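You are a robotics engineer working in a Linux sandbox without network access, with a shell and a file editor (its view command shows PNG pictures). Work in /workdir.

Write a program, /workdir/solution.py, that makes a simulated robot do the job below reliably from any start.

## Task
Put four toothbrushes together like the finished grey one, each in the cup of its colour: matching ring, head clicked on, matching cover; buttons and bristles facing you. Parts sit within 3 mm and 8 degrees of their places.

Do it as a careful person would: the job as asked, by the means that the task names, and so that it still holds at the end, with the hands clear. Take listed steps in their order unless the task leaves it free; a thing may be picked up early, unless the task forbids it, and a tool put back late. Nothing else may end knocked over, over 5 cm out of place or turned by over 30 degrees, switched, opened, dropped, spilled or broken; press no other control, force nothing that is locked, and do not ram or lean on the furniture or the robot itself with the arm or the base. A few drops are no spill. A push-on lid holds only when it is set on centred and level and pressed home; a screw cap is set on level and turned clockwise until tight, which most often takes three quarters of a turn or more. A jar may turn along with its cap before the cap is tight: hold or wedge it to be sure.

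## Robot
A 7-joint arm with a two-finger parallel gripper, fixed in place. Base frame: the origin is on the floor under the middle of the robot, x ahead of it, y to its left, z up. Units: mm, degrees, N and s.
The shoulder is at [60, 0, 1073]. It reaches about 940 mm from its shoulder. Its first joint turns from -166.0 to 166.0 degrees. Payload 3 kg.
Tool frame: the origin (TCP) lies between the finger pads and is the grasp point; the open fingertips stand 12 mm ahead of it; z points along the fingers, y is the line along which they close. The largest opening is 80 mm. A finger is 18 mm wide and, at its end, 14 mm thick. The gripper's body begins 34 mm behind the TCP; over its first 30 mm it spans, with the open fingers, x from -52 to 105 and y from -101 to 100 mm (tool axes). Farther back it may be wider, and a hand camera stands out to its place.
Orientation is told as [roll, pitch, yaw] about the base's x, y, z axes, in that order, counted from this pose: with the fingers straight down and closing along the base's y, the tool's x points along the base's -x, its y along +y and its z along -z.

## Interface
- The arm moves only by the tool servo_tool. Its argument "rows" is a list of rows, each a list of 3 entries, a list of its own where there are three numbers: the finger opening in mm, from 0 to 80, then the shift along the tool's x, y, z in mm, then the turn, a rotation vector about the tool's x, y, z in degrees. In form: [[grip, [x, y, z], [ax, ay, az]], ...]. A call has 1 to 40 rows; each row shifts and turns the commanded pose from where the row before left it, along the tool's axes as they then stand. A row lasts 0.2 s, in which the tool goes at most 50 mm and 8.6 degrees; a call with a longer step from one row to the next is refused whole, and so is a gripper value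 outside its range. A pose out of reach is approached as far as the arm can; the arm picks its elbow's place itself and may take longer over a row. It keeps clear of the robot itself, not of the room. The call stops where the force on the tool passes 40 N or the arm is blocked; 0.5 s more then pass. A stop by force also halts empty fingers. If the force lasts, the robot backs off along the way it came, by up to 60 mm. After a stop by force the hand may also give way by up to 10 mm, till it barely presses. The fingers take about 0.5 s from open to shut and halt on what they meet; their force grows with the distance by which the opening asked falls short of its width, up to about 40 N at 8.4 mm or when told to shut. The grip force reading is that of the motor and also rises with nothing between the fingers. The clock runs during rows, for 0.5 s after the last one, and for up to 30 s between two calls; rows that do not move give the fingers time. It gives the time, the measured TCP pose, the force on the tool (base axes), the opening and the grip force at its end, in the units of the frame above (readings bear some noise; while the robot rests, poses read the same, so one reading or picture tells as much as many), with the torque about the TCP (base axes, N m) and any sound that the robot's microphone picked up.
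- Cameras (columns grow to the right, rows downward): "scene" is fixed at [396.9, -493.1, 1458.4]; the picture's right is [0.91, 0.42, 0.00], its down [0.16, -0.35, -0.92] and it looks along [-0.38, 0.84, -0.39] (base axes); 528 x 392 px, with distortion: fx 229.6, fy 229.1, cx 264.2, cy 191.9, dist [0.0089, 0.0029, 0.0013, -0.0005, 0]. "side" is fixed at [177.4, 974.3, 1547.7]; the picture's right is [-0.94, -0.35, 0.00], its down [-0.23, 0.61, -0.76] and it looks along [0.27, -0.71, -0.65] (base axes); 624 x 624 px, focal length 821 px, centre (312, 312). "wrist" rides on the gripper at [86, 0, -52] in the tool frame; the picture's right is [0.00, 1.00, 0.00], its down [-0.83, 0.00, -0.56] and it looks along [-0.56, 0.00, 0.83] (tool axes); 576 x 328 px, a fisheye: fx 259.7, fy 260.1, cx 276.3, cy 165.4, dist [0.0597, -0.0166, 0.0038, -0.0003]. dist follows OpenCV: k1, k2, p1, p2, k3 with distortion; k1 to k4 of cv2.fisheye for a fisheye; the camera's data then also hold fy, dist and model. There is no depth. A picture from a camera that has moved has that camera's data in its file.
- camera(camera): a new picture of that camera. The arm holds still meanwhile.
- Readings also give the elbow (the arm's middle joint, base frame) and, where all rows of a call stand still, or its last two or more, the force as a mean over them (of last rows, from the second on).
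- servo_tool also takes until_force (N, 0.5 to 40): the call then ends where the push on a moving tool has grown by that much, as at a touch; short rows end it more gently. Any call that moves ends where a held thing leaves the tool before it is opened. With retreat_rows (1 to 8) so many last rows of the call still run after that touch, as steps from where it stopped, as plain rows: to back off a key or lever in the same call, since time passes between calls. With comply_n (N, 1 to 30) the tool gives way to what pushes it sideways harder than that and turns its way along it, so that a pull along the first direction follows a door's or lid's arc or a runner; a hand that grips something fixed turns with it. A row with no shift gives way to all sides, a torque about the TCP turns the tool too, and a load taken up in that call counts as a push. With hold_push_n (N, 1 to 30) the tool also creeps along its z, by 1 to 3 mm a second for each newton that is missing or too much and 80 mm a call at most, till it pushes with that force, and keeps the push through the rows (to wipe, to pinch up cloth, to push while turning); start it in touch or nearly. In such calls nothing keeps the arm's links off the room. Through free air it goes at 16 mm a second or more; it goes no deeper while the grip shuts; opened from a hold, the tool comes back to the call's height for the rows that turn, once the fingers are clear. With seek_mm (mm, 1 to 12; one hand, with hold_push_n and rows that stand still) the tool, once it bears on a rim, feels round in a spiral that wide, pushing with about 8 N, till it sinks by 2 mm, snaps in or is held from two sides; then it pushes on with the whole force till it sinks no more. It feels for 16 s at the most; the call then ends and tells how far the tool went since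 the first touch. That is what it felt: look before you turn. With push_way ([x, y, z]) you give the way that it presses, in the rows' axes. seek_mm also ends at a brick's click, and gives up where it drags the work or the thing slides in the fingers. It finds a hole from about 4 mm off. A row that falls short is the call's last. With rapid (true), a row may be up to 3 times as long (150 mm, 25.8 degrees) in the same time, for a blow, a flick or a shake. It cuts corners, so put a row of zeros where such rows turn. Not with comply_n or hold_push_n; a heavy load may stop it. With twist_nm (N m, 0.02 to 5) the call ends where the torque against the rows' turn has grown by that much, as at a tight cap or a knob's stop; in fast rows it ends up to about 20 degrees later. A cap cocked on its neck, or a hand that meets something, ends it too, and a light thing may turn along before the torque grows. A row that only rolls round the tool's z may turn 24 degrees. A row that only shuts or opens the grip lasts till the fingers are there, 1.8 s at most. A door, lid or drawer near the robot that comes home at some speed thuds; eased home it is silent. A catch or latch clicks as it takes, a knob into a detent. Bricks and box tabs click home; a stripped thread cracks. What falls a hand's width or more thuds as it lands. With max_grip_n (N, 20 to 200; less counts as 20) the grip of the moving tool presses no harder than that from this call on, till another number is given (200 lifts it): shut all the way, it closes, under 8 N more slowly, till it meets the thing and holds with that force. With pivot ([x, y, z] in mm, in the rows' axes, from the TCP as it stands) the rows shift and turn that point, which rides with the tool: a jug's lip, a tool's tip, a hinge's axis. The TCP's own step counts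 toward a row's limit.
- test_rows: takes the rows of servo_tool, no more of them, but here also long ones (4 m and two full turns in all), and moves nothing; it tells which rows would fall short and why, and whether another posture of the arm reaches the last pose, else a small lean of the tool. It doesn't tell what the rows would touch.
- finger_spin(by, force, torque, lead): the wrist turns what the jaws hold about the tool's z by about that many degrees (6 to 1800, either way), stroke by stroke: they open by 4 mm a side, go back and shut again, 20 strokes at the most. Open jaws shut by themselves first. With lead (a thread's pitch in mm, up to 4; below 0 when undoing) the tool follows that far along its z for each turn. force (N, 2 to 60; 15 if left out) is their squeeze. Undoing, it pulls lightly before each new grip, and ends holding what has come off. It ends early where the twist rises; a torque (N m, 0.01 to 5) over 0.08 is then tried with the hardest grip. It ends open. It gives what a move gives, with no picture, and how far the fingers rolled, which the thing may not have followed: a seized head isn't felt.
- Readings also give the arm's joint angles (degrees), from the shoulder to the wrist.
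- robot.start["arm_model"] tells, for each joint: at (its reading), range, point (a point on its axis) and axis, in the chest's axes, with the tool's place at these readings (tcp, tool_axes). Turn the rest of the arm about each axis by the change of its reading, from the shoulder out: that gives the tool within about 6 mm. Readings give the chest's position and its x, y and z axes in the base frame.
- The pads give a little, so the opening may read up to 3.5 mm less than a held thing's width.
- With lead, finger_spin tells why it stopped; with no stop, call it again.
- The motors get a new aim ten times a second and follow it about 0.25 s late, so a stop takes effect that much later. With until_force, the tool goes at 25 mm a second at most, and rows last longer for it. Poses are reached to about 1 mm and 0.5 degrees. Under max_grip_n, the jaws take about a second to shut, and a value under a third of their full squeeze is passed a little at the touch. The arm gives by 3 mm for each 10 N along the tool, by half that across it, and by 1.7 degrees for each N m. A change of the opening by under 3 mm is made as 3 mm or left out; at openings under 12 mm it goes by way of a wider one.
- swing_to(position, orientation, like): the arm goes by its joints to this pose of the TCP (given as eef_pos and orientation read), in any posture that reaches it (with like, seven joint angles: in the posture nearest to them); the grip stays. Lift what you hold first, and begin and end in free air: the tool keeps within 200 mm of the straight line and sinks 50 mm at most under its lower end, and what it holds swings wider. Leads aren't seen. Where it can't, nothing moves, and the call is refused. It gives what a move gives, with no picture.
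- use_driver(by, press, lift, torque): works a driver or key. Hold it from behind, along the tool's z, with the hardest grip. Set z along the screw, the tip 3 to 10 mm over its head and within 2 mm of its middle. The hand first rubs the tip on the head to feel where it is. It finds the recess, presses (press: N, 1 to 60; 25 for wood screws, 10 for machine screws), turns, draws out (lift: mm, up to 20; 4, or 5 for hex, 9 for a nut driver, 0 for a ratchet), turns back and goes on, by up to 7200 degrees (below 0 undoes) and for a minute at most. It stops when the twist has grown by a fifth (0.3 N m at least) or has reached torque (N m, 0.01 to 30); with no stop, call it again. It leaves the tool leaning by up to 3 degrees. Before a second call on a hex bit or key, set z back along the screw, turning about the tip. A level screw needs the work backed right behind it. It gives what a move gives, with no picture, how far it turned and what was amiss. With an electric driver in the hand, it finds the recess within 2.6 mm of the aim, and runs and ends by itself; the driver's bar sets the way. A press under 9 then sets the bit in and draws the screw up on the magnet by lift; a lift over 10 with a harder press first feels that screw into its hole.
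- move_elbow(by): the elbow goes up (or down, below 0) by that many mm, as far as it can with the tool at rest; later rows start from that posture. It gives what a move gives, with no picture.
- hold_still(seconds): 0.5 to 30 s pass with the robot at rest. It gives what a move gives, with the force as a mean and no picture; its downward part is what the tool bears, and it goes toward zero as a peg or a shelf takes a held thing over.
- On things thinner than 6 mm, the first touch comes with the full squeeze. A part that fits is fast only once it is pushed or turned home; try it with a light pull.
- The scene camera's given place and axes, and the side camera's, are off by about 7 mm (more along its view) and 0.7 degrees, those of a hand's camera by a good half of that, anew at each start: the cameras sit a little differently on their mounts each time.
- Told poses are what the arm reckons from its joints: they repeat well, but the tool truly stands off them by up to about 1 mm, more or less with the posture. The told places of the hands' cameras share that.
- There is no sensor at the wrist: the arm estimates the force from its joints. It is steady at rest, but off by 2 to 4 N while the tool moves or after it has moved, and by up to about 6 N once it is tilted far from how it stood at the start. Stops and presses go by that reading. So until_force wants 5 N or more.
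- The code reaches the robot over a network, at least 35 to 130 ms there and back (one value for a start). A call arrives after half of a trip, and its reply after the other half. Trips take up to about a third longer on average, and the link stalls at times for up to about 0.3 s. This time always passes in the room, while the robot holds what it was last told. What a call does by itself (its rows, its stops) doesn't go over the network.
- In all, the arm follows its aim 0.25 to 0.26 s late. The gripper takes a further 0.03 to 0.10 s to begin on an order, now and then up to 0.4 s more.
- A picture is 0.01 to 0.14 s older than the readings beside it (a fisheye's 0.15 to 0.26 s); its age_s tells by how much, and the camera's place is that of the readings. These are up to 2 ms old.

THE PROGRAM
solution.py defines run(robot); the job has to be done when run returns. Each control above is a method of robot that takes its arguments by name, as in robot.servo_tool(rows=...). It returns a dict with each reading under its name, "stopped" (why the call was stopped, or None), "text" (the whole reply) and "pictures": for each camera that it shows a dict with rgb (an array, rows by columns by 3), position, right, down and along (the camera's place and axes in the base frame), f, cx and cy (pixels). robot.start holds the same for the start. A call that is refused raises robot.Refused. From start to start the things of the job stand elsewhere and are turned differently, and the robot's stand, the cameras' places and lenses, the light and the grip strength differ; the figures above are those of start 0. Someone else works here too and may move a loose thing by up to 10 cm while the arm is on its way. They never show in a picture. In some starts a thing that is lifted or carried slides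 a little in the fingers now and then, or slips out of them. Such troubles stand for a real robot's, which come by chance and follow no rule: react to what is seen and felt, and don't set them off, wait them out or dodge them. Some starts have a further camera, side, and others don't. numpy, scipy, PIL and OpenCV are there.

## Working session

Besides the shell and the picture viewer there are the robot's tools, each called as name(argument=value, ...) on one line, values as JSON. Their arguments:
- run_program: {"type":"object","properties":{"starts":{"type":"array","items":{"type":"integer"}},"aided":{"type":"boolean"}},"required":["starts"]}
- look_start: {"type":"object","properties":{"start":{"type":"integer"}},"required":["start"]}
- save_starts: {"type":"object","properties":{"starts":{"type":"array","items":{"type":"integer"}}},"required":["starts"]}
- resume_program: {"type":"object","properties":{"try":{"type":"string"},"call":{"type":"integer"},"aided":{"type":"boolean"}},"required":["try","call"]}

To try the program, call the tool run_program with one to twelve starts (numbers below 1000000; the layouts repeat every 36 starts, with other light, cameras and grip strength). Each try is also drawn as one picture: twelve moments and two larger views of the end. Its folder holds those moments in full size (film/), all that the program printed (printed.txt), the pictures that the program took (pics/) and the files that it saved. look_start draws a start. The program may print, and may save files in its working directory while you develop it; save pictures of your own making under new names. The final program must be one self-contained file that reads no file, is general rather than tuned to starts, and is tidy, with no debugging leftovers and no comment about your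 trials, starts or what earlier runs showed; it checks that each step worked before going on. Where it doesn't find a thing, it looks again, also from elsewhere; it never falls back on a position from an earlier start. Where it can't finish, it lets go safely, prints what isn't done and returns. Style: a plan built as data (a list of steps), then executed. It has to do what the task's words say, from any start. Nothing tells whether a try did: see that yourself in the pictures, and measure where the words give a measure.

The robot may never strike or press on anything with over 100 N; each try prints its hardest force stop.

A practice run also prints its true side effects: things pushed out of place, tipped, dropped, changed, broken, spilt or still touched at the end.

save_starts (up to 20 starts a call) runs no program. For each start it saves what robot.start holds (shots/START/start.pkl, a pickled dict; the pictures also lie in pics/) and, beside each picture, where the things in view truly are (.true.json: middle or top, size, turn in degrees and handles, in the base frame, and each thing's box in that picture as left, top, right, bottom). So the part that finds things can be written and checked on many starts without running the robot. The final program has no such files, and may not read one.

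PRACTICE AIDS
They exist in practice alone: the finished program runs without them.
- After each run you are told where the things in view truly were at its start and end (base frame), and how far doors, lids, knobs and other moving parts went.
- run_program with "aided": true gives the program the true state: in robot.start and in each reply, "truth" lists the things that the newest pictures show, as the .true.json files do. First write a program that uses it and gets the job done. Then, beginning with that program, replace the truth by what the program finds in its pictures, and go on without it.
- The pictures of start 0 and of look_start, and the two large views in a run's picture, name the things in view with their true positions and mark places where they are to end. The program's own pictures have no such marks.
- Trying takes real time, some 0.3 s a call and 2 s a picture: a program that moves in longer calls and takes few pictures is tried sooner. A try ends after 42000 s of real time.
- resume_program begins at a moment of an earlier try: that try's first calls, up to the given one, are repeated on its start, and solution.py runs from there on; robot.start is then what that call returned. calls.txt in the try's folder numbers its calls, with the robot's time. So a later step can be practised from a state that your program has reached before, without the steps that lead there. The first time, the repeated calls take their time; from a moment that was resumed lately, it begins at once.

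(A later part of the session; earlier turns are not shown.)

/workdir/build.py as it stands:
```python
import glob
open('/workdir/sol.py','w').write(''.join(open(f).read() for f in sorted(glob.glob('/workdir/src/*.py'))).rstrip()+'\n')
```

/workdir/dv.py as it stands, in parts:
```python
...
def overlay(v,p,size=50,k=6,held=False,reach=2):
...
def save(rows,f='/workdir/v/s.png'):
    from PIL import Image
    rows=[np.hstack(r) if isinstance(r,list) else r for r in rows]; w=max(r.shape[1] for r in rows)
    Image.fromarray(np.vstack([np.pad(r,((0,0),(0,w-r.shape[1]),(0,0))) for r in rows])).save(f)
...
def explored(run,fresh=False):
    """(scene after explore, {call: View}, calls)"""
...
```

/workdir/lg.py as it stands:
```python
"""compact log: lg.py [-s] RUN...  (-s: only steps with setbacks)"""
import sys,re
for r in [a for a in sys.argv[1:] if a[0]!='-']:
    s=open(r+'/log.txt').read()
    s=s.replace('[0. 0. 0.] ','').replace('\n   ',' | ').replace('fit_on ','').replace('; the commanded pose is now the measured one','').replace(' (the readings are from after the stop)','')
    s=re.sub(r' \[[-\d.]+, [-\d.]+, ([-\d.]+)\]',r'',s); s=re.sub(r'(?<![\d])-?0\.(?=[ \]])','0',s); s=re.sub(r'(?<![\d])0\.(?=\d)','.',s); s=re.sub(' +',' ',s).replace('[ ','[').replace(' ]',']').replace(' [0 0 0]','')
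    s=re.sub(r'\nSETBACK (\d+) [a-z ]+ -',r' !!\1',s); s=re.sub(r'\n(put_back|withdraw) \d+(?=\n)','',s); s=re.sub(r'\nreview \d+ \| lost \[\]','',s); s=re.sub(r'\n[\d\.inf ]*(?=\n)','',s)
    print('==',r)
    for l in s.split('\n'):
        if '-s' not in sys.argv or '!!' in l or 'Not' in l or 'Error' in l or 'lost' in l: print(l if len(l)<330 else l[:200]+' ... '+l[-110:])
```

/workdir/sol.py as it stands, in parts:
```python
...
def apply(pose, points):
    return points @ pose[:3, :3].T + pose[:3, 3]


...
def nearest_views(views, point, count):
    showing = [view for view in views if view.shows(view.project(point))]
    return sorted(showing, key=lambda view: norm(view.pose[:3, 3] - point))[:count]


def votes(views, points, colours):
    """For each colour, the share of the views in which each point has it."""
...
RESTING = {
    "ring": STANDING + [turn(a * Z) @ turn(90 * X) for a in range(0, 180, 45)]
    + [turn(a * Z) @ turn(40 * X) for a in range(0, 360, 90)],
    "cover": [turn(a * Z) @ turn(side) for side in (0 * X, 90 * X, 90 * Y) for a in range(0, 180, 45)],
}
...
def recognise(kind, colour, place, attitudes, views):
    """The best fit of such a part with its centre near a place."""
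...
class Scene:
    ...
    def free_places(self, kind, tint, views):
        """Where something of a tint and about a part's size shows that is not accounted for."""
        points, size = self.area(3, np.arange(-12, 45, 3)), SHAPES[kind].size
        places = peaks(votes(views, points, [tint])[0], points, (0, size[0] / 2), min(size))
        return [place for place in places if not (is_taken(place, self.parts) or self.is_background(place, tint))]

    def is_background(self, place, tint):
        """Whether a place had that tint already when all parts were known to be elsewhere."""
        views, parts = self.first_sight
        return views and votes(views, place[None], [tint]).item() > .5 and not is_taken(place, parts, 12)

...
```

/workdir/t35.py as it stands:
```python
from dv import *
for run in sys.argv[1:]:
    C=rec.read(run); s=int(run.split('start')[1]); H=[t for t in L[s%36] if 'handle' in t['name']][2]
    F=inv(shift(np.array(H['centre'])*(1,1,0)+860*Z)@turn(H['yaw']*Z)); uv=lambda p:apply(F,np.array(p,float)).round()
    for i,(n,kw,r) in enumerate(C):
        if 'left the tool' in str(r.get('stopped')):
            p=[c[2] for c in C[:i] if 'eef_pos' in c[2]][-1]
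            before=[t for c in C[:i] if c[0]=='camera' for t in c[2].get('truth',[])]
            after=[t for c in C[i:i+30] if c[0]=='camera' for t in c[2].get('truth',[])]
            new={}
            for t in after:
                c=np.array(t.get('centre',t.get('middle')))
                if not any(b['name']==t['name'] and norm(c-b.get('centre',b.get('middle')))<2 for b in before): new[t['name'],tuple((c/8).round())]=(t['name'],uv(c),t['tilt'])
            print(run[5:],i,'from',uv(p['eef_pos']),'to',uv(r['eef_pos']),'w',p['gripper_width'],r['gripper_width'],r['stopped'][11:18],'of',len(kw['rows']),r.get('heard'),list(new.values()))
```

run_program(starts=[47,22,23,24,25,27,28,29,30,31,32,33], aided=true)

```text
start 47: the program ran to its end; ended at 863 s after 438 calls; force stops 0; side effects: none; picture: runs/025_start47/film.png
truly, at the start (base frame, mm): toothbrush handle middle [467.0, 506.0, 950.0], turned -45.0 degrees; marker ring middle [361.0, 477.0, 872.0], turned 161.0 degrees; bristle cover middle [347.0, 357.0, 878.0], turned -84.0 degrees; toothbrush handle middle [428.0, 545.0, 950.0], turned -45.0 degrees; marker ring middle [317.0, 402.0, 869.0], turned -26.0 degrees; bristle cover middle [316.0, 513.0, 882.0], turned -45.0 degrees; toothbrush handle middle [388.0, 585.0, 950.0], turned -45.0 degrees; marker ring middle [455.0, 238.0, 864.0], turned 85.0 degrees; bristle cover middle [431.0, 318.0, 870.0], turned -150.0 degrees; toothbrush handle middle [507.0, 466.0, 950.0], turned -45.0 degrees; marker ring middle [407.0, 423.0, 872.0], turned -108.0 degrees; bristle cover middle [570.0, 422.0, 874.0], turned -15.0 degrees; brush head middle [350.0, 546.0, 910.0], turned -45.0 degrees; brush head middle [389.0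, 507.0, 910.0], turned -45.0 degrees; brush head middle [429.0, 467.0, 910.0], turned -45.0 degrees; brush head middle [468.0, 427.0, 910.0], turned -45.0 degrees
truly, at the end (base frame, mm): toothbrush handle middle [526.0, 349.0, 958.0], turned -46.0 degrees; marker ring middle [526.0, 349.0, 1015.0], turned 40.0 degrees; bristle cover middle [524.0, 346.0, 1092.0], turned -45.0 degrees; toothbrush handle middle [562.0, 314.0, 958.0], turned -45.0 degrees; marker ring middle [562.0, 315.0, 1015.0], turned 17.0 degrees; bristle cover middle [559.0, 311.0, 1092.0], turned -45.0 degrees; toothbrush handle middle [597.0, 279.0, 958.0], turned -45.0 degrees; marker ring middle [596.0, 279.0, 1015.0], turned 113.0 degrees; bristle cover middle [594.0, 276.0, 1092.0], turned -45.0 degrees; toothbrush handle middle [632.0, 244.0, 958.0], turned -45.0 degrees; marker ring middle [632.0, 244.0, 1015.0], turned 115.0 degrees; bristle cover middle [629.0, 241.0, 1092.0], turned -45.0 degrees; brush head middle [525.0, 348.0, 1062.0], turned -45.0 degrees; brush head middle [560.0, 312.0, 1062.0], turned -45.0 degrees; brush head middle [595.0, 278.0, 1062.0], turned -45.0 degrees; brush head middle [631.0, 242.0, 1062.0], turned -45.0 degrees

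start 22: the program ran to its end; ended at 713 s after 355 calls; force stops 0; side effects: none; picture: runs/025_start22/film.png
truly, at the start (base frame, mm): toothbrush handle middle [432.0, 470.0, 950.0], turned -45.0 degrees; marker ring middle [255.0, 358.0, 864.0], turned 10.0 degrees; bristle cover middle [301.0, 322.0, 874.0], turned 19.0 degrees; toothbrush handle middle [392.0, 510.0, 950.0], turned -45.0 degrees; marker ring middle [344.0, 390.0, 872.0], turned 102.0 degrees; bristle cover middle [561.0, 388.0, 874.0], turned 15.0 degrees; toothbrush handle middle [353.0, 549.0, 950.0], turned -45.0 degrees; marker ring middle [272.0, 483.0, 872.0], turned 163.0 degrees; bristle cover middle [465.0, 210.0, 874.0], turned -137.0 degrees; toothbrush handle middle [472.0, 431.0, 950.0], turned -45.0 degrees; marker ring middle [192.0, 443.0, 864.0], turned 95.0 degrees; bristle cover middle [429.0, 273.0, 874.0], turned 7.0 degrees; brush head middle [314.0, 511.0, 910.0], turned -45.0 degrees; brush head middle [354.0, 471.0, 910.0], turned -45.0 degrees; brush head middle [394.0, 432.0, 910.0], turned -45.0 degrees; brush head middle [433.0, 392.0, 910.0], turned -45.0 degrees
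truly, at the end (base frame, mm): toothbrush handle middle [492.0, 315.0, 958.0], turned -45.0 degrees; marker ring middle [493.0, 316.0, 1015.0], turned 39.0 degrees; bristle cover middle [489.0, 312.0, 1092.0], turned 135.0 degrees; toothbrush handle middle [527.0, 279.0, 958.0], turned -47.0 degrees; marker ring middle [527.0, 279.0, 1015.0], turned 118.0 degrees; bristle cover middle [524.0, 276.0, 1092.0], turned -45.0 degrees; toothbrush handle middle [561.0, 244.0, 958.0], turned -45.0 degrees; marker ring middle [562.0, 243.0, 1015.0], turned 178.0 degrees; bristle cover middle [559.0, 240.0, 1092.0], turned -45.0 degrees; toothbrush handle middle [598.0, 209.0, 958.0], turned -45.0 degrees; marker ring middle [598.0, 210.0, 1015.0], turned -70.0 degrees; bristle cover middle [595.0, 207.0, 1092.0], turned -45.0 degrees; brush head middle [490.0, 313.0, 1062.0], turned -45.0 degrees; brush head middle [525.0, 277.0, 1062.0], turned -45.0 degrees; brush head middle [560.0, 242.0, 1062.0], turned -45.0 degrees; brush head middle [596.0, 207.0, 1062.0], turned -45.0 degrees

start 23: the program ran to its end; ended at 871 s after 434 calls; force stops 1, the hardest at 40 N; side effects: none; picture: runs/025_start23/film.png
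truly, at the start (base frame, mm): toothbrush handle middle [432.0, 541.0, 950.0], turned -45.0 degrees; marker ring middle [216.0, 474.0, 864.0], turned 71.0 degrees; bristle cover middle [350.0, 334.0, 874.0], turned -77.0 degrees; toothbrush handle middle [392.0, 581.0, 950.0], turned -45.0 degrees; marker ring middle [300.0, 516.0, 872.0], turned 84.0 degrees; bristle cover middle [323.0, 374.0, 874.0], turned 174.0 degrees; toothbrush handle middle [353.0, 620.0, 950.0], turned -45.0 degrees; marker ring middle [576.0, 425.0, 864.0], turned -71.0 degrees; bristle cover middle [285.0, 416.0, 874.0], turned -71.0 degrees; toothbrush handle middle [471.0, 502.0, 950.0], turned -45.0 degrees; marker ring middle [431.0, 296.0, 864.0], turned -98.0 degrees; bristle cover middle [277.0, 549.0, 882.0], turned 14.0 degrees; brush head middle [314.0, 582.0, 910.0], turned -45.0 degrees; brush head middle [354.0, 542.0, 910.0], turned -45.0 degrees; brush head middle [393.0, 503.0, 910.0], turned -45.0 degrees; brush head middle [433.0, 463.0, 910.0], turned -45.0 degrees
truly, at the end (base frame, mm): toothbrush handle middle [491.0, 385.0, 958.0], turned -45.0 degrees; marker ring middle [491.0, 385.0, 1015.0], turned 121.0 degrees; bristle cover middle [488.0, 382.0, 1092.0], turned -45.0 degrees; toothbrush handle middle [526.0, 350.0, 958.0], turned -45.0 degrees; marker ring middle [527.0, 349.0, 1015.0], turned -6.0 degrees; bristle cover middle [524.0, 346.0, 1092.0], turned 135.0 degrees; toothbrush handle middle [562.0, 314.0, 958.0], turned -44.0 degrees; marker ring middle [562.0, 315.0, 1015.0], turned -117.0 degrees; bristle cover middle [559.0, 312.0, 1092.0], turned -45.0 degrees; toothbrush handle middle [598.0, 280.0, 958.0], turned -44.0 degrees; marker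 ring middle [597.0, 280.0, 1015.0], turned -83.0 degrees; bristle cover middle [596.0, 276.0, 1092.0], turned -45.0 degrees; brush head middle [489.0, 383.0, 1062.0], turned -45.0 degrees; brush head middle [524.0, 348.0, 1062.0], turned -45.0 degrees; brush head middle [560.0, 313.0, 1062.0], turned -45.0 degrees; brush head middle [596.0, 278.0, 1062.0], turned -45.0 degrees

start 24: the program ran to its end; ended at 809 s after 395 calls; force stops 0; side effects: none; picture: runs/025_start24/film.png
truly, at the start (base frame, mm): toothbrush handle middle [573.0, 541.0, 950.0], turned -45.0 degrees; marker ring middle [479.0, 464.0, 872.0], turned -125.0 degrees; bristle cover middle [329.0, 487.0, 869.0], turned -46.0 degrees; toothbrush handle middle [534.0, 581.0, 950.0], turned -45.0 degrees; marker ring middle [627.0, 247.0, 864.0], turned 134.0 degrees; bristle cover middle [651.0, 477.0, 874.0], turned 30.0 degrees; toothbrush handle middle [494.0, 620.0, 950.0], turned -45.0 degrees; marker ring middle [536.0, 324.0, 864.0], turned 143.0 degrees; bristle cover middle [454.0, 638.0, 874.0], turned 102.0 degrees; toothbrush handle middle [613.0, 501.0, 950.0], turned -45.0 degrees; marker ring middle [491.0, 414.0, 872.0], turned 65.0 degrees; bristle cover middle [725.0, 409.0, 874.0], turned -63.0 degrees; brush head middle [456.0, 582.0, 910.0], turned -45.0 degrees; brush head middle [495.0, 542.0, 910.0], turned -45.0 degrees; brush head middle [535.0, 502.0, 910.0], turned -45.0 degrees; brush head middle [575.0, 463.0, 910.0], turned -45.0 degrees
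truly, at the end (base frame, mm): toothbrush handle middle [632.0, 385.0, 958.0], turned -45.0 degrees; marker ring middle [633.0, 386.0, 1015.0], turned -142.0 degrees; bristle cover middle [630.0, 382.0, 1092.0], turned 135.0 degrees; toothbrush handle middle [668.0, 349.0, 958.0], turned -45.0 degrees; marker ring middle [668.0, 350.0, 1015.0], turned 150.0 degrees; bristle cover middle [665.0, 347.0, 1092.0], turned -45.0 degrees; toothbrush handle middle [704.0, 315.0, 958.0], turned -46.0 degrees; marker ring middle [704.0, 314.0, 1015.0], turned 161.0 degrees; bristle cover middle [701.0, 312.0, 1092.0], turned 135.0 degrees; toothbrush handle middle [738.0, 279.0, 958.0], turned -46.0 degrees; marker ring middle [738.0, 279.0, 1015.0], turned 63.0 degrees; bristle cover middle [735.0, 276.0, 1092.0], turned -45.0 degrees; brush head middle [630.0, 383.0, 1062.0], turned -45.0 degrees; brush head middle [666.0, 348.0, 1062.0], turned -45.0 degrees; brush head middle [702.0, 313.0, 1062.0], turned -45.0 degrees; brush head middle [736.0, 277.0, 1062.0], turned -45.0 degrees

start 25: the program ran to its end; ended at 809 s after 408 calls; force stops 0; side effects: none; picture: runs/025_start25/film.png
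truly, at the start (base frame, mm): toothbrush handle middle [538.0, 435.0, 950.0], turned -45.0 degrees; marker ring middle [435.0, 271.0, 864.0], turned 170.0 degrees; bristle cover middle [555.0, 176.0, 874.0], turned -52.0 degrees; toothbrush handle middle [498.0, 475.0, 950.0], turned -45.0 degrees; marker ring middle [350.0, 362.0, 864.0], turned -85.0 degrees; bristle cover middle [585.0, 352.0, 874.0], turned -134.0 degrees; toothbrush handle middle [459.0, 514.0, 950.0], turned -45.0 degrees; marker ring middle [712.0, 286.0, 864.0], turned -121.0 degrees; bristle cover middle [376.0, 327.0, 874.0], turned -144.0 degrees; toothbrush handle middle [578.0, 396.0, 950.0], turned -45.0 degrees; marker ring middle [404.0, 404.0, 872.0], turned 168.0 degrees; bristle cover middle [401.0, 298.0, 874.0], turned -170.0 degrees; brush head middle [420.0, 476.0, 910.0], turned -45.0 degrees; brush head middle [460.0, 436.0, 910.0], turned -45.0 degrees; brush head middle [499.0, 397.0, 910.0], turned -45.0 degrees; brush head middle [539.0, 357.0, 910.0], turned -45.0 degrees
truly, at the end (base frame, mm): toothbrush handle middle [598.0, 280.0, 958.0], turned -45.0 degrees; marker ring middle [598.0, 280.0, 1015.0], turned -147.0 degrees; bristle cover middle [595.0, 277.0, 1092.0], turned -45.0 degrees; toothbrush handle middle [633.0, 244.0, 958.0], turned -45.0 degrees; marker ring middle [633.0, 245.0, 1015.0], turned -23.0 degrees; bristle cover middle [631.0, 241.0, 1092.0], turned -45.0 degrees; toothbrush handle middle [667.0, 209.0, 958.0], turned -45.0 degrees; marker ring middle [667.0, 209.0, 1015.0], turned 136.0 degrees; bristle cover middle [664.0, 207.0, 1092.0], turned 135.0 degrees; toothbrush handle middle [704.0, 174.0, 958.0], turned -45.0 degrees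; marker ring middle [704.0, 173.0, 1015.0], turned 154.0 degrees; bristle cover middle [701.0, 171.0, 1092.0], turned 135.0 degrees; brush head middle [631.0, 243.0, 1062.0], turned -45.0 degrees; brush head middle [596.0, 278.0, 1062.0], turned -45.0 degrees; brush head middle [666.0, 207.0, 1062.0], turned -45.0 degrees; brush head middle [702.0, 172.0, 1062.0], turned -45.0 degrees

start 27: the program ran to its end; ended at 685 s after 351 calls; force stops 0; side effects: none; picture: runs/025_start27/film.png
truly, at the start (base frame, mm): toothbrush handle middle [545.0, 508.0, 950.0], turned -46.0 degrees; marker ring middle [438.0, 622.0, 864.0], turned -106.0 degrees; bristle cover middle [426.0, 337.0, 874.0], turned -164.0 degrees; toothbrush handle middle [506.0, 548.0, 950.0], turned -46.0 degrees; marker ring middle [394.0, 569.0, 864.0], turned 130.0 degrees; bristle cover middle [487.0, 424.0, 882.0], turned 28.0 degrees; toothbrush handle middle [467.0, 588.0, 950.0], turned -46.0 degrees; marker ring middle [318.0, 440.0, 864.0], turned -121.0 degrees; bristle cover middle [407.0, 437.0, 882.0], turned 20.0 degrees; toothbrush handle middle [584.0, 468.0, 950.0], turned -46.0 degrees; marker ring middle [515.0, 287.0, 864.0], turned -153.0 degrees; bristle cover middle [640.0, 445.0, 874.0], turned 131.0 degrees; brush head middle [428.0, 551.0, 910.0], turned -46.0 degrees; brush head middle [467.0, 510.0, 910.0], turned -46.0 degrees; brush head middle [506.0, 470.0, 910.0], turned -46.0 degrees; brush head middle [545.0, 430.0, 910.0], turned -46.0 degrees
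truly, at the end (base frame, mm): toothbrush handle middle [597.0, 350.0, 958.0], turned -46.0 degrees; marker ring middle [598.0, 350.0, 1015.0], turned -137.0 degrees; bristle cover middle [595.0, 346.0, 1092.0], turned -45.0 degrees; toothbrush handle middle [632.0, 314.0, 958.0], turned -45.0 degrees; marker ring middle [633.0, 315.0, 1015.0], turned 84.0 degrees; bristle cover middle [630.0, 311.0, 1092.0], turned 135.0 degrees; toothbrush handle middle [667.0, 280.0, 958.0], turned -45.0 degrees; marker ring middle [668.0, 279.0, 1015.0], turned -75.0 degrees; bristle cover middle [665.0, 277.0, 1092.0], turned 135.0 degrees; toothbrush handle middle [703.0, 244.0, 958.0], turned -45.0 degrees; marker ring middle [703.0, 244.0, 1015.0], turned -122.0 degrees; bristle cover middle [701.0, 241.0, 1092.0], turned 135.0 degrees; brush head middle [595.0, 348.0, 1062.0], turned -45.0 degrees; brush head middle [630.0, 313.0, 1062.0], turned -45.0 degrees; brush head middle [666.0, 278.0, 1062.0], turned -45.0 degrees; brush head middle [701.0, 242.0, 1062.0], turned -45.0 degrees

start 28: the program ran to its end; ended at 1390 s after 754 calls; force stops 0; side effects: none; picture: runs/025_start28/film.png
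truly, at the start (base frame, mm): toothbrush handle middle [538.0, 435.0, 950.0], turned -45.0 degrees; marker ring middle [550.0, 197.0, 864.0], turned -18.0 degrees; bristle cover middle [405.0, 282.0, 874.0], turned -88.0 degrees; toothbrush handle middle [498.0, 475.0, 950.0], turned -45.0 degrees; marker ring middle [373.0, 337.0, 864.0], turned 117.0 degrees; bristle cover middle [371.0, 487.0, 877.0], turned -96.0 degrees; toothbrush handle middle [459.0, 514.0, 950.0], turned -45.0 degrees; marker ring middle [338.0, 444.0, 864.0], turned -11.0 degrees; bristle cover middle [644.0, 356.0, 874.0], turned -167.0 degrees; toothbrush handle middle [578.0, 396.0, 950.0], turned -45.0 degrees; marker ring middle [323.0, 394.0, 869.0], turned -5.0 degrees; bristle cover middle [576.0, 152.0, 874.0], turned 153.0 degrees; brush head middle [420.0, 476.0, 910.0], turned -45.0 degrees; brush head middle [460.0, 436.0, 910.0], turned -45.0 degrees; brush head middle [499.0, 397.0, 910.0], turned -45.0 degrees; brush head middle [539.0, 357.0, 910.0], turned -45.0 degrees
truly, at the end (base frame, mm): toothbrush handle middle [598.0, 279.0, 958.0], turned -45.0 degrees; marker ring middle [598.0, 279.0, 1015.0], turned 42.0 degrees; bristle cover middle [595.0, 276.0, 1092.0], turned -45.0 degrees; toothbrush handle middle [632.0, 245.0, 958.0], turned -45.0 degrees; marker ring middle [633.0, 245.0, 1015.0], turned 132.0 degrees; bristle cover middle [184.0, 901.0, 10.0], turned 26.0 degrees; toothbrush handle middle [667.0, 209.0, 958.0], turned -44.0 degrees; marker ring middle [668.0, 209.0, 1015.0], turned -67.0 degrees; bristle cover middle [665.0, 206.0, 1092.0], turned 136.0 degrees; toothbrush handle middle [703.0, 174.0, 958.0], turned -45.0 degrees; marker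 ring middle [704.0, 174.0, 1015.0], turned -74.0 degrees; bristle cover middle [701.0, 171.0, 1092.0], turned 135.0 degrees; brush head middle [596.0, 277.0, 1062.0], turned -45.0 degrees; brush head middle [630.0, 243.0, 1062.0], turned -45.0 degrees; brush head middle [666.0, 207.0, 1062.0], turned -45.0 degrees; brush head middle [701.0, 172.0, 1062.0], turned -45.0 degrees

start 29: the program ran to its end; ended at 787 s after 378 calls; force stops 1, the hardest at 48 N; side effects: none; picture: runs/025_start29/film.png
truly, at the start (base frame, mm): toothbrush handle middle [432.0, 541.0, 950.0], turned -45.0 degrees; marker ring middle [313.0, 415.0, 872.0], turned -46.0 degrees; bristle cover middle [230.0, 459.0, 874.0], turned 136.0 degrees; toothbrush handle middle [392.0, 581.0, 950.0], turned -45.0 degrees; marker ring middle [457.0, 269.0, 864.0], turned 34.0 degrees; bristle cover middle [207.0, 532.0, 874.0], turned 10.0 degrees; toothbrush handle middle [353.0, 620.0, 950.0], turned -45.0 degrees; marker ring middle [424.0, 316.0, 864.0], turned -26.0 degrees; bristle cover middle [603.0, 398.0, 874.0], turned 91.0 degrees; toothbrush handle middle [471.0, 502.0, 950.0], turned -45.0 degrees; marker ring middle [283.0, 514.0, 872.0], turned -127.0 degrees; bristle cover middle [524.0, 479.0, 874.0], turned 84.0 degrees; brush head middle [314.0, 582.0, 910.0], turned -45.0 degrees; brush head middle [354.0, 542.0, 910.0], turned -45.0 degrees; brush head middle [393.0, 503.0, 910.0], turned -45.0 degrees; brush head middle [433.0, 463.0, 910.0], turned -45.0 degrees
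truly, at the end (base frame, mm): toothbrush handle middle [491.0, 385.0, 958.0], turned -45.0 degrees; marker ring middle [492.0, 385.0, 1015.0], turned 28.0 degrees; bristle cover middle [488.0, 383.0, 1092.0], turned 135.0 degrees; toothbrush handle middle [526.0, 351.0, 958.0], turned -44.0 degrees; marker ring middle [527.0, 351.0, 1015.0], turned 69.0 degrees; bristle cover middle [523.0, 348.0, 1092.0], turned -45.0 degrees; toothbrush handle middle [562.0, 315.0, 958.0], turned -46.0 degrees; marker ring middle [562.0, 315.0, 1015.0], turned -11.0 degrees; bristle cover middle [560.0, 312.0, 1092.0], turned 135.0 degrees; toothbrush handle middle [597.0, 279.0, 958.0], turned -45.0 degrees; marker ring middle [597.0, 278.0, 1015.0], turned 172.0 degrees; bristle cover middle [594.0, 276.0, 1092.0], turned 135.0 degrees; brush head middle [489.0, 383.0, 1062.0], turned -45.0 degrees; brush head middle [525.0, 349.0, 1062.0], turned -45.0 degrees; brush head middle [560.0, 313.0, 1062.0], turned -45.0 degrees; brush head middle [595.0, 277.0, 1062.0], turned -45.0 degrees

start 30: the program ran to its end; ended at 683 s after 336 calls; force stops 0; side effects: none; picture: runs/025_start30/film.png
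truly, at the start (base frame, mm): toothbrush handle middle [503.0, 470.0, 950.0], turned -45.0 degrees; marker ring middle [356.0, 331.0, 864.0], turned 32.0 degrees; bristle cover middle [438.0, 378.0, 882.0], turned -166.0 degrees; toothbrush handle middle [463.0, 510.0, 950.0], turned -45.0 degrees; marker ring middle [454.0, 318.0, 872.0], turned -174.0 degrees; bristle cover middle [378.0, 375.0, 882.0], turned 175.0 degrees; toothbrush handle middle [424.0, 549.0, 950.0], turned -45.0 degrees; marker ring middle [316.0, 499.0, 864.0], turned 25.0 degrees; bristle cover middle [284.0, 421.0, 874.0], turned -136.0 degrees; toothbrush handle middle [542.0, 431.0, 950.0], turned -45.0 degrees; marker ring middle [650.0, 345.0, 864.0], turned -5.0 degrees; bristle cover middle [377.0, 558.0, 874.0], turned 41.0 degrees; brush head middle [385.0, 511.0, 910.0], turned -45.0 degrees; brush head middle [425.0, 471.0, 910.0], turned -45.0 degrees; brush head middle [464.0, 432.0, 910.0], turned -45.0 degrees; brush head middle [504.0, 392.0, 910.0], turned -45.0 degrees
truly, at the end (base frame, mm): toothbrush handle middle [562.0, 315.0, 958.0], turned -44.0 degrees; marker ring middle [563.0, 315.0, 1015.0], turned 66.0 degrees; bristle cover middle [560.0, 312.0, 1092.0], turned -45.0 degrees; toothbrush handle middle [597.0, 279.0, 958.0], turned -45.0 degrees; marker ring middle [598.0, 279.0, 1015.0], turned 141.0 degrees; bristle cover middle [595.0, 276.0, 1092.0], turned -45.0 degrees; toothbrush handle middle [632.0, 244.0, 958.0], turned -45.0 degrees; marker ring middle [633.0, 244.0, 1015.0], turned -19.0 degrees; bristle cover middle [630.0, 241.0, 1092.0], turned -45.0 degrees; toothbrush handle middle [668.0, 208.0, 958.0], turned -45.0 degrees; marker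 ring middle [668.0, 208.0, 1015.0], turned 26.0 degrees; bristle cover middle [665.0, 205.0, 1092.0], turned -45.0 degrees; brush head middle [560.0, 313.0, 1062.0], turned -45.0 degrees; brush head middle [595.0, 277.0, 1062.0], turned -45.0 degrees; brush head middle [630.0, 242.0, 1062.0], turned -45.0 degrees; brush head middle [666.0, 206.0, 1062.0], turned -45.0 degrees

start 31: the program ran to its end; ended at 801 s after 393 calls; force stops 0; side effects: none; picture: runs/025_start31/film.png
truly, at the start (base frame, mm): toothbrush handle middle [467.0, 576.0, 950.0], turned -45.0 degrees; marker ring middle [520.0, 309.0, 864.0], turned -46.0 degrees; bristle cover middle [374.0, 472.0, 882.0], turned -5.0 degrees; toothbrush handle middle [428.0, 616.0, 950.0], turned -45.0 degrees; marker ring middle [307.0, 628.0, 864.0], turned -105.0 degrees; bristle cover middle [426.0, 485.0, 882.0], turned -168.0 degrees; toothbrush handle middle [388.0, 655.0, 950.0], turned -45.0 degrees; marker ring middle [475.0, 332.0, 864.0], turned 171.0 degrees; bristle cover middle [388.0, 377.0, 874.0], turned -82.0 degrees; toothbrush handle middle [507.0, 537.0, 950.0], turned -45.0 degrees; marker ring middle [363.0, 554.0, 872.0], turned 97.0 degrees; bristle cover middle [266.0, 508.0, 874.0], turned -153.0 degrees; brush head middle [350.0, 617.0, 910.0], turned -45.0 degrees; brush head middle [389.0, 577.0, 910.0], turned -45.0 degrees; brush head middle [429.0, 538.0, 910.0], turned -45.0 degrees; brush head middle [468.0, 498.0, 910.0], turned -45.0 degrees
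truly, at the end (base frame, mm): toothbrush handle middle [527.0, 421.0, 958.0], turned -45.0 degrees; marker ring middle [528.0, 422.0, 1015.0], turned -22.0 degrees; bristle cover middle [524.0, 418.0, 1092.0], turned 135.0 degrees; toothbrush handle middle [562.0, 385.0, 958.0], turned -45.0 degrees; marker ring middle [562.0, 385.0, 1015.0], turned -134.0 degrees; bristle cover middle [559.0, 382.0, 1092.0], turned -45.0 degrees; toothbrush handle middle [597.0, 350.0, 958.0], turned -44.0 degrees; marker ring middle [597.0, 350.0, 1015.0], turned -107.0 degrees; bristle cover middle [595.0, 347.0, 1092.0], turned -45.0 degrees; toothbrush handle middle [633.0, 315.0, 958.0], turned -45.0 degrees; marker ring middle [633.0, 314.0, 1015.0], turned -59.0 degrees; bristle cover middle [630.0, 312.0, 1092.0], turned 135.0 degrees; brush head middle [525.0, 419.0, 1062.0], turned -45.0 degrees; brush head middle [560.0, 383.0, 1062.0], turned -45.0 degrees; brush head middle [596.0, 348.0, 1062.0], turned -45.0 degrees; brush head middle [631.0, 313.0, 1062.0], turned -45.0 degrees

start 32: the program ran to its end; ended at 762 s after 369 calls; force stops 0; side effects: none; picture: runs/025_start32/film.png
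truly, at the start (base frame, mm): toothbrush handle middle [538.0, 577.0, 950.0], turned -45.0 degrees; marker ring middle [451.0, 535.0, 872.0], turned -36.0 degrees; bristle cover middle [312.0, 519.0, 874.0], turned 11.0 degrees; toothbrush handle middle [498.0, 616.0, 950.0], turned -45.0 degrees; marker ring middle [470.0, 373.0, 864.0], turned 54.0 degrees; bristle cover middle [346.0, 570.0, 882.0], turned -112.0 degrees; toothbrush handle middle [459.0, 656.0, 950.0], turned -45.0 degrees; marker ring middle [391.0, 437.0, 864.0], turned 29.0 degrees; bristle cover middle [650.0, 502.0, 874.0], turned -36.0 degrees; toothbrush handle middle [577.0, 537.0, 950.0], turned -45.0 degrees; marker ring middle [493.0, 483.0, 872.0], turned 114.0 degrees; bristle cover middle [528.0, 366.0, 874.0], turned 100.0 degrees; brush head middle [420.0, 617.0, 910.0], turned -45.0 degrees; brush head middle [460.0, 578.0, 910.0], turned -45.0 degrees; brush head middle [499.0, 538.0, 910.0], turned -45.0 degrees; brush head middle [539.0, 498.0, 910.0], turned -45.0 degrees
truly, at the end (base frame, mm): toothbrush handle middle [597.0, 420.0, 958.0], turned -45.0 degrees; marker ring middle [597.0, 420.0, 1015.0], turned -171.0 degrees; bristle cover middle [594.0, 418.0, 1092.0], turned -45.0 degrees; toothbrush handle middle [632.0, 386.0, 958.0], turned -46.0 degrees; marker ring middle [633.0, 386.0, 1015.0], turned 84.0 degrees; bristle cover middle [629.0, 383.0, 1092.0], turned -45.0 degrees; toothbrush handle middle [667.0, 350.0, 958.0], turned -45.0 degrees; marker ring middle [668.0, 350.0, 1015.0], turned 74.0 degrees; bristle cover middle [665.0, 347.0, 1092.0], turned -45.0 degrees; toothbrush handle middle [703.0, 315.0, 958.0], turned -45.0 degrees; marker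 ring middle [704.0, 315.0, 1015.0], turned -20.0 degrees; bristle cover middle [700.0, 312.0, 1092.0], turned 135.0 degrees; brush head middle [596.0, 418.0, 1062.0], turned -45.0 degrees; brush head middle [630.0, 384.0, 1062.0], turned -45.0 degrees; brush head middle [666.0, 348.0, 1062.0], turned -45.0 degrees; brush head middle [701.0, 313.0, 1062.0], turned -45.0 degrees

start 33: the program ran to its end; ended at 1192 s after 650 calls; force stops 0; side effects: none; picture: runs/025_start33/film.png
truly, at the start (base frame, mm): toothbrush handle middle [538.0, 576.0, 950.0], turned -45.0 degrees; marker ring middle [688.0, 482.0, 864.0], turned 141.0 degrees; bristle cover middle [491.0, 342.0, 874.0], turned 55.0 degrees; toothbrush handle middle [499.0, 616.0, 950.0], turned -45.0 degrees; marker ring middle [491.0, 479.0, 872.0], turned -5.0 degrees; bristle cover middle [424.0, 482.0, 882.0], turned 42.0 degrees; toothbrush handle middle [459.0, 655.0, 950.0], turned -45.0 degrees; marker ring middle [586.0, 320.0, 864.0], turned -78.0 degrees; bristle cover middle [380.0, 542.0, 882.0], turned -43.0 degrees; toothbrush handle middle [578.0, 537.0, 950.0], turned -45.0 degrees; marker ring middle [311.0, 519.0, 864.0], turned -158.0 degrees; bristle cover middle [349.0, 480.0, 874.0], turned -160.0 degrees; brush head middle [420.0, 617.0, 910.0], turned -45.0 degrees; brush head middle [460.0, 577.0, 910.0], turned -45.0 degrees; brush head middle [500.0, 538.0, 910.0], turned -45.0 degrees; brush head middle [539.0, 498.0, 910.0], turned -45.0 degrees
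truly, at the end (base frame, mm): toothbrush handle middle [597.0, 421.0, 958.0], turned -45.0 degrees; marker ring middle [598.0, 422.0, 1015.0], turned 160.0 degrees; bristle cover middle [595.0, 418.0, 1092.0], turned 135.0 degrees; toothbrush handle middle [633.0, 386.0, 958.0], turned -45.0 degrees; marker ring middle [542.0, 537.0, 872.0], turned -40.0 degrees; bristle cover middle [424.0, 482.0, 882.0], turned 42.0 degrees; toothbrush handle middle [668.0, 350.0, 958.0], turned -50.0 degrees; marker ring middle [667.0, 350.0, 1015.0], turned -48.0 degrees; bristle cover middle [665.0, 347.0, 1092.0], turned -45.0 degrees; toothbrush handle middle [703.0, 314.0, 958.0], turned -46.0 degrees; marker ring middle [704.0, 314.0, 1015.0], turned -126.0 degrees; bristle cover middle [701.0, 311.0, 1092.0], turned 135.0 degrees; brush head middle [420.0, 617.0, 910.0], turned -45.0 degrees; brush head middle [595.0, 419.0, 1062.0], turned -45.0 degrees; brush head middle [666.0, 348.0, 1062.0], turned -45.0 degrees; brush head middle [701.0, 313.0, 1062.0], turned -45.0 degrees
```

```bash
cd /workdir; cp -r src bak/src025; python lg.py -s runs/025_start{47,22,23,24,25,27,29,30,31,32} | cut -c1-250; python lg.py runs/025_start28 | grep -v "| seen\|^square" | cut -c1-250 | head -20;  python lg.py runs/025_start33 | grep -v "| seen\|^square" | cut -c1-250 | head -30
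```

```text
== runs/025_start47
== runs/025_start22
== runs/025_start23
white head yellow 169 | grasp 6 68 [(45, 0), (45, 0)] | w 22.4 !!177 the fingers closed to 22 mm
blue cover blue 246 !!251 it is not where it was
review 251 | lost ['blue cover']
== runs/025_start24
== runs/025_start25
teal cover teal 263 !!268 it is not where it was
review 268 | lost ['teal cover']
== runs/025_start27
== runs/025_start29
== runs/025_start30
== runs/025_start31
pink handle pink 92 !!94 the arm fell short (out of reach)
== runs/025_start32
== runs/025_start28
explore 0
bha:42 yha:26 bri:35@2 pha:26 yri:33@4 bhe:8 tha:26 pri:28 yhe:6 bco:10 tri:9 phe:6 yco:39@6 the:6 pco:28@14 tco:10 
set_aside blue ring 75 | grasp 21 16 [(58, 10), (68, 12)] | w 16.8
set_aside yellow ring 134 | grasp 25 18 [(60, 0), (60, 0)] | w 16.8
set_aside yellow cover 197 | grasp 22 15 [(31, 10), (77, 10)] | w 24.2
set_aside pink cover 366 | grasp 11 22 [(84, 24), (60, 0)] !!378 something is in the way of the fingers
pco:28@0 tco:10 
set_aside pink cover 407 | grasp 12 17 [(-6, 8), (60, 20)] | w 17.6
pink cover pink 428 | grasp 7 16 [(150, 0), (135, 0)] | w 20.7 !!439 the arm fell short (stopped in row 7: the held thing left the tool)
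tco:10 pco:0 
pco:0 
pco:0 
review 545 | elbow 102 39 | lost []
pco:0 
pco:0 
review 604 | elbow 93 51 | lost []
pco:0 
review 634 | elbow 75 40 | lost []
pco:0 
== runs/025_start33
explore 0
bha:43 yha:27 bri:22 pha:27 yri:9 bhe:8 tha:26 pri:10 yhe:6 bco:10 tri:35@3 phe:6 yco:10 the:6 pco:6 tco:6 
set_aside teal ring 92 | grasp 23 16 [(220, 20), (190, 20)] | w 17.7
pink ring pink 184 !!189 it is not where it was
review 189 | lost ['pink ring']
yhe:6 bco:10 tri:8 yco:8 the:6 tco:6 pri:0 
pri:0 
pri:0 
pri:0 
pri:0 
pri:0 
pri:0 
pri:0 
pri:0 
pri:0 
pri:0 
Not done: the pink brush lacks its ring, head, cover.
```

```bash
cd /workdir && cat > t46.py <<'E'
from dv import *
sc,V,C=explored('runs/025_start33')
ks=[i for i in sorted(V) if i>189][:14]; views=[V[i] for i in ks]; print(ks)
c=np.array([542,537,872.]); print(apply(inv(sc.frame),c))
sc.loose=[p for p in sc.loose if p.kind!='handle' and str(p)!='pink ring']
print('bg',sc.is_background(c,'pink'),votes(sc.first_sight[0],c[None],['pink']),votes(views,c[None],['pink']))
pl=sc.free_places('ring','pink',views); print(np.array(pl[:11]))
p=recognise('ring','pink',c,RESTING['ring'],views); print(p.match,p.centre)
vs=nearest_views(views,c,12); ims=[overlay(v,p,50,4) for v in vs]
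while len(ims)%4: ims.append(ims[0]*0)
save([ims[i:i+4] for i in range(0,len(ims),4)])
E
python t46.py; python tl.py runs/025_start33 180 230 -c; grep -n "stop" runs/025_start2[39]/printed.txt | head -5;  python tl.py runs/025_start23 169 180 | cut -c1-180;  python tl.py runs/025_start29 -c | grep "passed"
```

```text
[192, 194, 196, 198, 200, 202, 204, 206, 208, 210, 212, 214, 216, 218]
[-65.01   8.71   3.88]
bg False [[0.]] [[1.]]
[[540.82 537.18 874.12]
 [827.19 526.41 874.12]]
0.8704278812974465 [541.9  536.92 873.38]
      184 toothbrush handle [598. 421. 958.] {'yaw': -45.0, 'tilt': 0}
169 camera 
170 test_rows 
171 servo 17  t 353.2 [396.7, 502.3, 980.7] [0.0, 0.0, -25.1] F [0.5, -0.4, 1.0] w 25.0 0.1  
172 camera 
173 servo 14  t 356.8 [396.0, 502.2, 986.7] [-0.1, 0.2, 44.8] F [1.8, 0.8, 1.8] w 25.0 0.1  
174 camera 
175 servo 9 6 t 359.4 [396.5, 503.4, 960.6] [0.1, -0.1, 45.1] F [0.9, 0.6, 1.4] w 25.0 0.1  
176 servo 9 6 t 361.8 [396.1, 503.0, 936.3] [0.1, -0.1, 45.2] F [1.4, -0.8, 0.2] w 25.0 0.1  
177 servo 4  t 362.9 [396.3, 503.0, 936.8] [0.1, -0.2, 45.1] F [-0.4, 0.2, -1.3] w 22.4 0.1 stopped in row 1: the force on the tool passed its limit at 40 N (the readings are from 
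178 servo 4  t 364.5 [396.1, 503.0, 936.6] [0.1, -0.2, 45.1] F [-0.5, 0.4, -0.3] w 34.4 0.1  
179 servo 11  t 367.5 [396.3, 503.1, 1157.5] [0.1, -0.2, 45.1] F [-0.1, 0.4, 0.0] w 34.4 0.0  
180 servo 8  t 369.6 [204.4, 517.5, 1158.1] [-0.2, 0.2, 44.9] F [-1.3, -0.8, -0.2] w 80.0 0.1  
238 snap stopped in row 7: the force on the tool passed its limit at 48 N (the readings are from after the stop); the commanded pose is now the measured one
```

View /workdir/v/s.png

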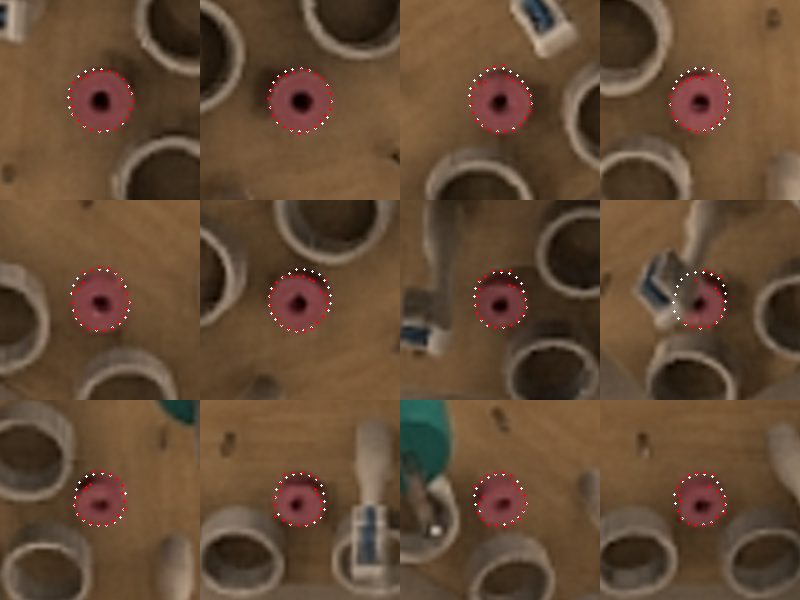

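```bash
cd /workdir && python tl.py runs/025_start28 366 442 | grep -v "camera\|test_rows" | cut -c1-170; python t35.py runs/02[345]_* 2>&1 | cut -c1-220
```

```text
      366 brush head [ 596.  278. 1062.] {'yaw': -45.0, 'tilt': 0}
368 servo 23  t 760.7 [371.0, 486.6, 926.7] [0.1, 0.0, 175.8] F [2.9, -1.6, 0.9] w 33.1 0.0  
370 servo 14  t 764.6 [371.8, 487.6, 926.8] [0.2, -0.2, 105.6] F [2.5, -1.4, 0.0] w 33.1 0.1  
372 servo 19  t 769.6 [371.7, 487.3, 926.3] [-0.1, -0.1, -4.5] F [2.7, 0.6, -0.7] w 33.1 0.0  
374 servo 21  t 774.8 [368.5, 487.7, 934.4] [-23.1, -0.3, 84.7] F [0.8, 1.0, 0.1] w 33.1 0.0  
376 servo 9 6 t 777.5 [367.5, 487.4, 909.2] [-24.1, -0.4, 84.2] F [2.4, -1.0, 1.2] w 33.1 0.0  
377 servo 9 6 t 779.1 [367.3, 488.6, 904.7] [-24.1, 0.1, 83.7] F [0.4, -0.3, 1.5] w 33.1 0.0 stopped in row 5: the force on the tool changed by as much as was asked; the 
378 servo 8 6 t 780.5 [367.8, 487.5, 904.4] [-24.5, 0.0, 83.9] F [-0.6, 0.5, 1.5] w 33.1 0.0 stopped in row 4: the force on the tool changed by as much as was asked; the 
379 servo 11  t 783.6 [368.2, 487.3, 1158.0] [0.0, -0.2, 83.9] F [0.4, -0.7, 2.0] w 33.1 0.0  
380 servo 8  t 785.8 [309.2, 413.3, 1157.9] [-0.1, 0.2, 45.1] F [2.9, 1.5, -0.1] w 80.0 0.1  
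      381 bristle cover [373. 487. 878.] {'yaw': -96.0, 'tilt': 27}
382 servo 7  t 787.9 [407.9, 314.7, 1157.7] [-0.2, -0.1, 45.2] F [0.7, 0.1, -0.2] w 80.0 0.0  
384 servo 7  t 790.0 [504.8, 218.0, 1157.4] [0.1, 0.0, 45.0] F [0.8, -0.2, -0.4] w 80.0 0.0  
386 servo 7  t 792.2 [603.2, 121.2, 1158.2] [0.1, 0.0, 45.0] F [1.1, -0.7, -0.1] w 80.0 0.0  
388 servo 8  t 794.5 [661.7, 251.6, 1157.5] [0.2, -0.1, 80.2] F [1.0, -1.0, 0.1] w 80.0 0.0  
390 servo 7  t 796.7 [563.5, 349.2, 1157.1] [-0.3, 0.1, 80.2] F [2.4, -1.5, 0.4] w 80.0 0.1  
392 servo 12  t 799.8 [538.4, 375.1, 1157.8] [0.1, 0.0, 10.2] F [1.8, -1.2, -0.8] w 80.0 0.0  
394 servo 7  t 802.1 [439.3, 472.9, 1158.7] [0.1, 0.0, 10.2] F [2.7, -0.9, -0.6] w 80.0 0.1  
396 servo 10  t 804.8 [476.8, 516.0, 1157.7] [-0.2, 0.0, -40.0] F [1.3, -1.2, -1.2] w 80.0 0.1  
398 servo 8  t 807.1 [593.2, 398.9, 1157.6] [0.1, -0.2, -39.9] F [2.1, -0.7, 0.0] w 80.0 0.0  
400 servo 25  t 812.9 [588.1, 405.2, 1158.0] [0.0, -0.1, 130.3] F [2.3, -1.7, 0.0] w 80.0 0.0  
402 servo 7  t 815.0 [675.6, 317.1, 1157.4] [0.0, -0.1, 130.3] F [2.3, -1.3, -0.3] w 80.0 0.0  
404 servo 13  t 818.4 [643.7, 350.9, 1157.6] [0.2, 0.0, -155.2] F [0.9, -0.3, -0.7] w 80.0 0.0  
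406 servo 8  t 820.7 [510.8, 481.2, 1158.0] [-0.2, 0.2, -154.8] F [1.6, -0.6, -1.5] w 80.0 0.0  
409 servo 12  t 836.0 [373.1, 486.9, 927.8] [0.0, -0.2, 173.2] F [1.1, -0.8, -0.3] w 29.6 0.1  
411 servo 14  t 839.9 [373.0, 487.1, 927.1] [0.2, 0.1, 103.0] F [0.4, -0.7, 0.3] w 29.6 0.0  
413 servo 19  t 844.7 [372.5, 487.1, 926.4] [-0.1, 0.0, -7.0] F [2.9, -2.1, 0.8] w 29.6 0.0  
415 servo 6  t 846.9 [372.8, 487.0, 930.2] [-0.5, -6.8, -5.1] F [2.3, -0.8, -0.6] w 29.6 0.0  
417 servo 9 6 t 849.7 [371.4, 488.2, 904.8] [0.1, -8.3, -5.7] F [1.5, -0.7, 2.7] w 29.6 0.1  
418 servo 9 6 t 852.1 [372.0, 487.5, 881.0] [0.1, -8.8, -5.7] F [1.2, -0.6, 1.5] w 29.6 0.0 stopped in row 9: the force on the tool changed by as much as was asked; the c
419 servo 4  t 853.9 [372.0, 487.6, 880.9] [0.1, -8.8, -5.7] F [1.3, -0.4, 1.2] w 17.6 20.5  
420 servo 14  t 857.4 [410.8, 464.9, 930.4] [0.1, -8.8, -5.7] F [1.2, 0.5, -1.7] w 17.6 19.9  
      421 bristle cover [411. 465. 927.] {'yaw': -96.0, 'tilt': 27}
422 servo 15  t 861.5 [436.7, 363.3, 936.1] [0.1, 19.9, 60.0] F [1.1, 0.7, -0.7] w 17.6 19.8  
      423 bristle cover [436. 362. 933.] {'yaw': -30.0, 'tilt': 2}
424 servo 18 6 t 865.7 [435.6, 363.5, 885.8] [0.0, 19.8, 60.0] F [2.4, -1.4, 1.8] w 17.6 20.5 stopped in row 17: the force on the tool changed by as much as was asked; th
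425 servo 4  t 867.3 [435.6, 363.6, 885.8] [-0.2, 20.3, 59.9] F [2.2, -1.1, 1.8] w 29.6 0.1  
426 servo 8  t 869.5 [435.3, 363.0, 936.0] [-0.2, 20.3, 59.9] F [0.3, 1.7, -0.7] w 29.6 0.1  
427 servo 4  t 871.5 [435.3, 362.9, 935.9] [-0.2, 20.3, 59.9] F [0.4, 1.7, -0.6] w 0.0 8.3  
428 servo 4  t 873.5 [435.3, 362.9, 935.9] [-0.2, 20.3, 59.9] F [0.5, 1.7, -0.6] w 80.0 0.1  
430 servo 10  t 878.3 [435.9, 362.2, 932.5] [-0.1, -0.1, 79.9] F [1.1, -1.1, 0.1] w 33.1 0.1  
      431 bristle cover [435. 362. 882.] {'yaw': -30.0, 'tilt': 0}
432 servo 14  t 882.1 [435.9, 362.4, 934.1] [-0.1, 0.0, 150.0] F [2.2, -1.5, -1.3] w 33.1 0.0  
434 servo 9 6 t 884.8 [434.7, 362.3, 908.5] [-0.1, 0.0, 150.0] F [2.4, -1.3, 0.3] w 33.1 0.1  
435 servo 9 6 t 887.2 [434.6, 361.8, 884.0] [-0.1, 0.0, 150.0] F [2.3, 0.4, 0.2] w 33.1 0.1  
436 servo 4  t 889.0 [434.6, 361.8, 884.0] [-0.1, 0.0, 150.0] F [2.3, 0.3, 0.2] w 20.7 18.4  
437 servo 9  t 891.6 [435.0, 361.9, 934.0] [-0.1, 0.0, 150.0] F [2.5, -0.3, -0.3] w 20.7 19.4  
439 servo 18  t 894.1 [486.3, 332.0, 1072.3] [0.4, -0.1, 146.2] F [1.7, -1.0, -1.2] w 0.0 6.6 stopped in row 7: the held thing left the tool; the commanded pose is now th
440 servo 4  t 895.5 [486.1, 332.0, 1072.4] [0.4, -0.1, 146.2] F [2.3, -0.5, -0.9] w 0.0 6.2  thud, thud, thud, thud
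441 servo 4  t 897.2 [486.1, 332.0, 1072.4] [0.4, -0.1, 146.2] F [2.3, -0.6, -0.9] w 12.1 0.2  
442 servo 8  t 899.5 [486.2, 331.9, 1158.0] [0.3, 0.0, 146.2] F [-0.1, 0.4, -0.7] w 12.1 0.1  
023_start12 314 from [ 251. -189.   15.] to [ 251. -189.   65.] w 17.6 0.0 row 8:  of 8 thud [('bristle cover', array([  76., -138., -850.]), 90)]
023_start14 232 from [ -40. -111.   64.] to [118. -88. 161.] w 18.1 0.0 row 15: of 30 thud [('marker ring', array([ 105., -110.,   12.]), 0)]
023_start15 241 from [112. -52. 125.] to [197. -63. 224.] w 12.0 0.0 row 6:  of 15 None [('brush head', array([200., -79.,  19.]), 84)]
023_start15 339 from [ -1. -52.  76.] to [ -1. -52. 125.] w 12.0 0.0 row 7:  of 8 None []
023_start15 400 from [ 279. -182.   16.] to [ 279. -182.   66.] w 20.6 5.1 row 8:  of 8 None [('bristle cover', array([ 333., -159.,    9.]), 90)]
023_start16 159 from [111.   0. 124.] to [111.   1. 174.] w 24.4 3.6 row 6:  of 8 None []
023_start43 170 from [235.   2.  24.] to [234.   2.  66.] w 17.7 0.0 row 5:  of 8 None []
023_start43 376 from [ 159. -164.   25.] to [ 160. -164.   75.] w 17.7 0.0 row 5:  of 8 None [('bristle cover', array([ 162., -166.,   22.]), 0)]
023_start49 231 from [  55. -137.   23.] to [  56. -137.   73.] w 17.6 0.0 row 6:  of 8 None []
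023_start49 577 from [  56. -139.   72.] to [ 170. -122.  233.] w 20.6 0.0 row 9:  of 28 thud [('bristle cover', array([ 96., -41.,  22.]), 180)]
023_start49 620 from [ 96. -40.  73.] to [  30. -136.   74.] w 20.6 2.2 row 20: of 21 None [('bristle cover', array([  34., -102.,   18.]), 90)]
024_start15 49 from [166.  -0. 140.] to [166.  -0. 191.] w 21.4 0.0 row 9:  of 9 None []
024_start15 297 from [ -18. -148.   22.] to [  -3. -145.   73.] w 20.6 10.7 row 11: of 12 None [('bristle cover', array([ -10., -124.,   18.]), 90)]
025_start28 439 from [  91. -125.   74.] to [ 148. -109.  212.] w 20.7 0.0 row 7:  of 18 thud [('bristle cover', array([-468.,   79., -850.]), 90)]
```

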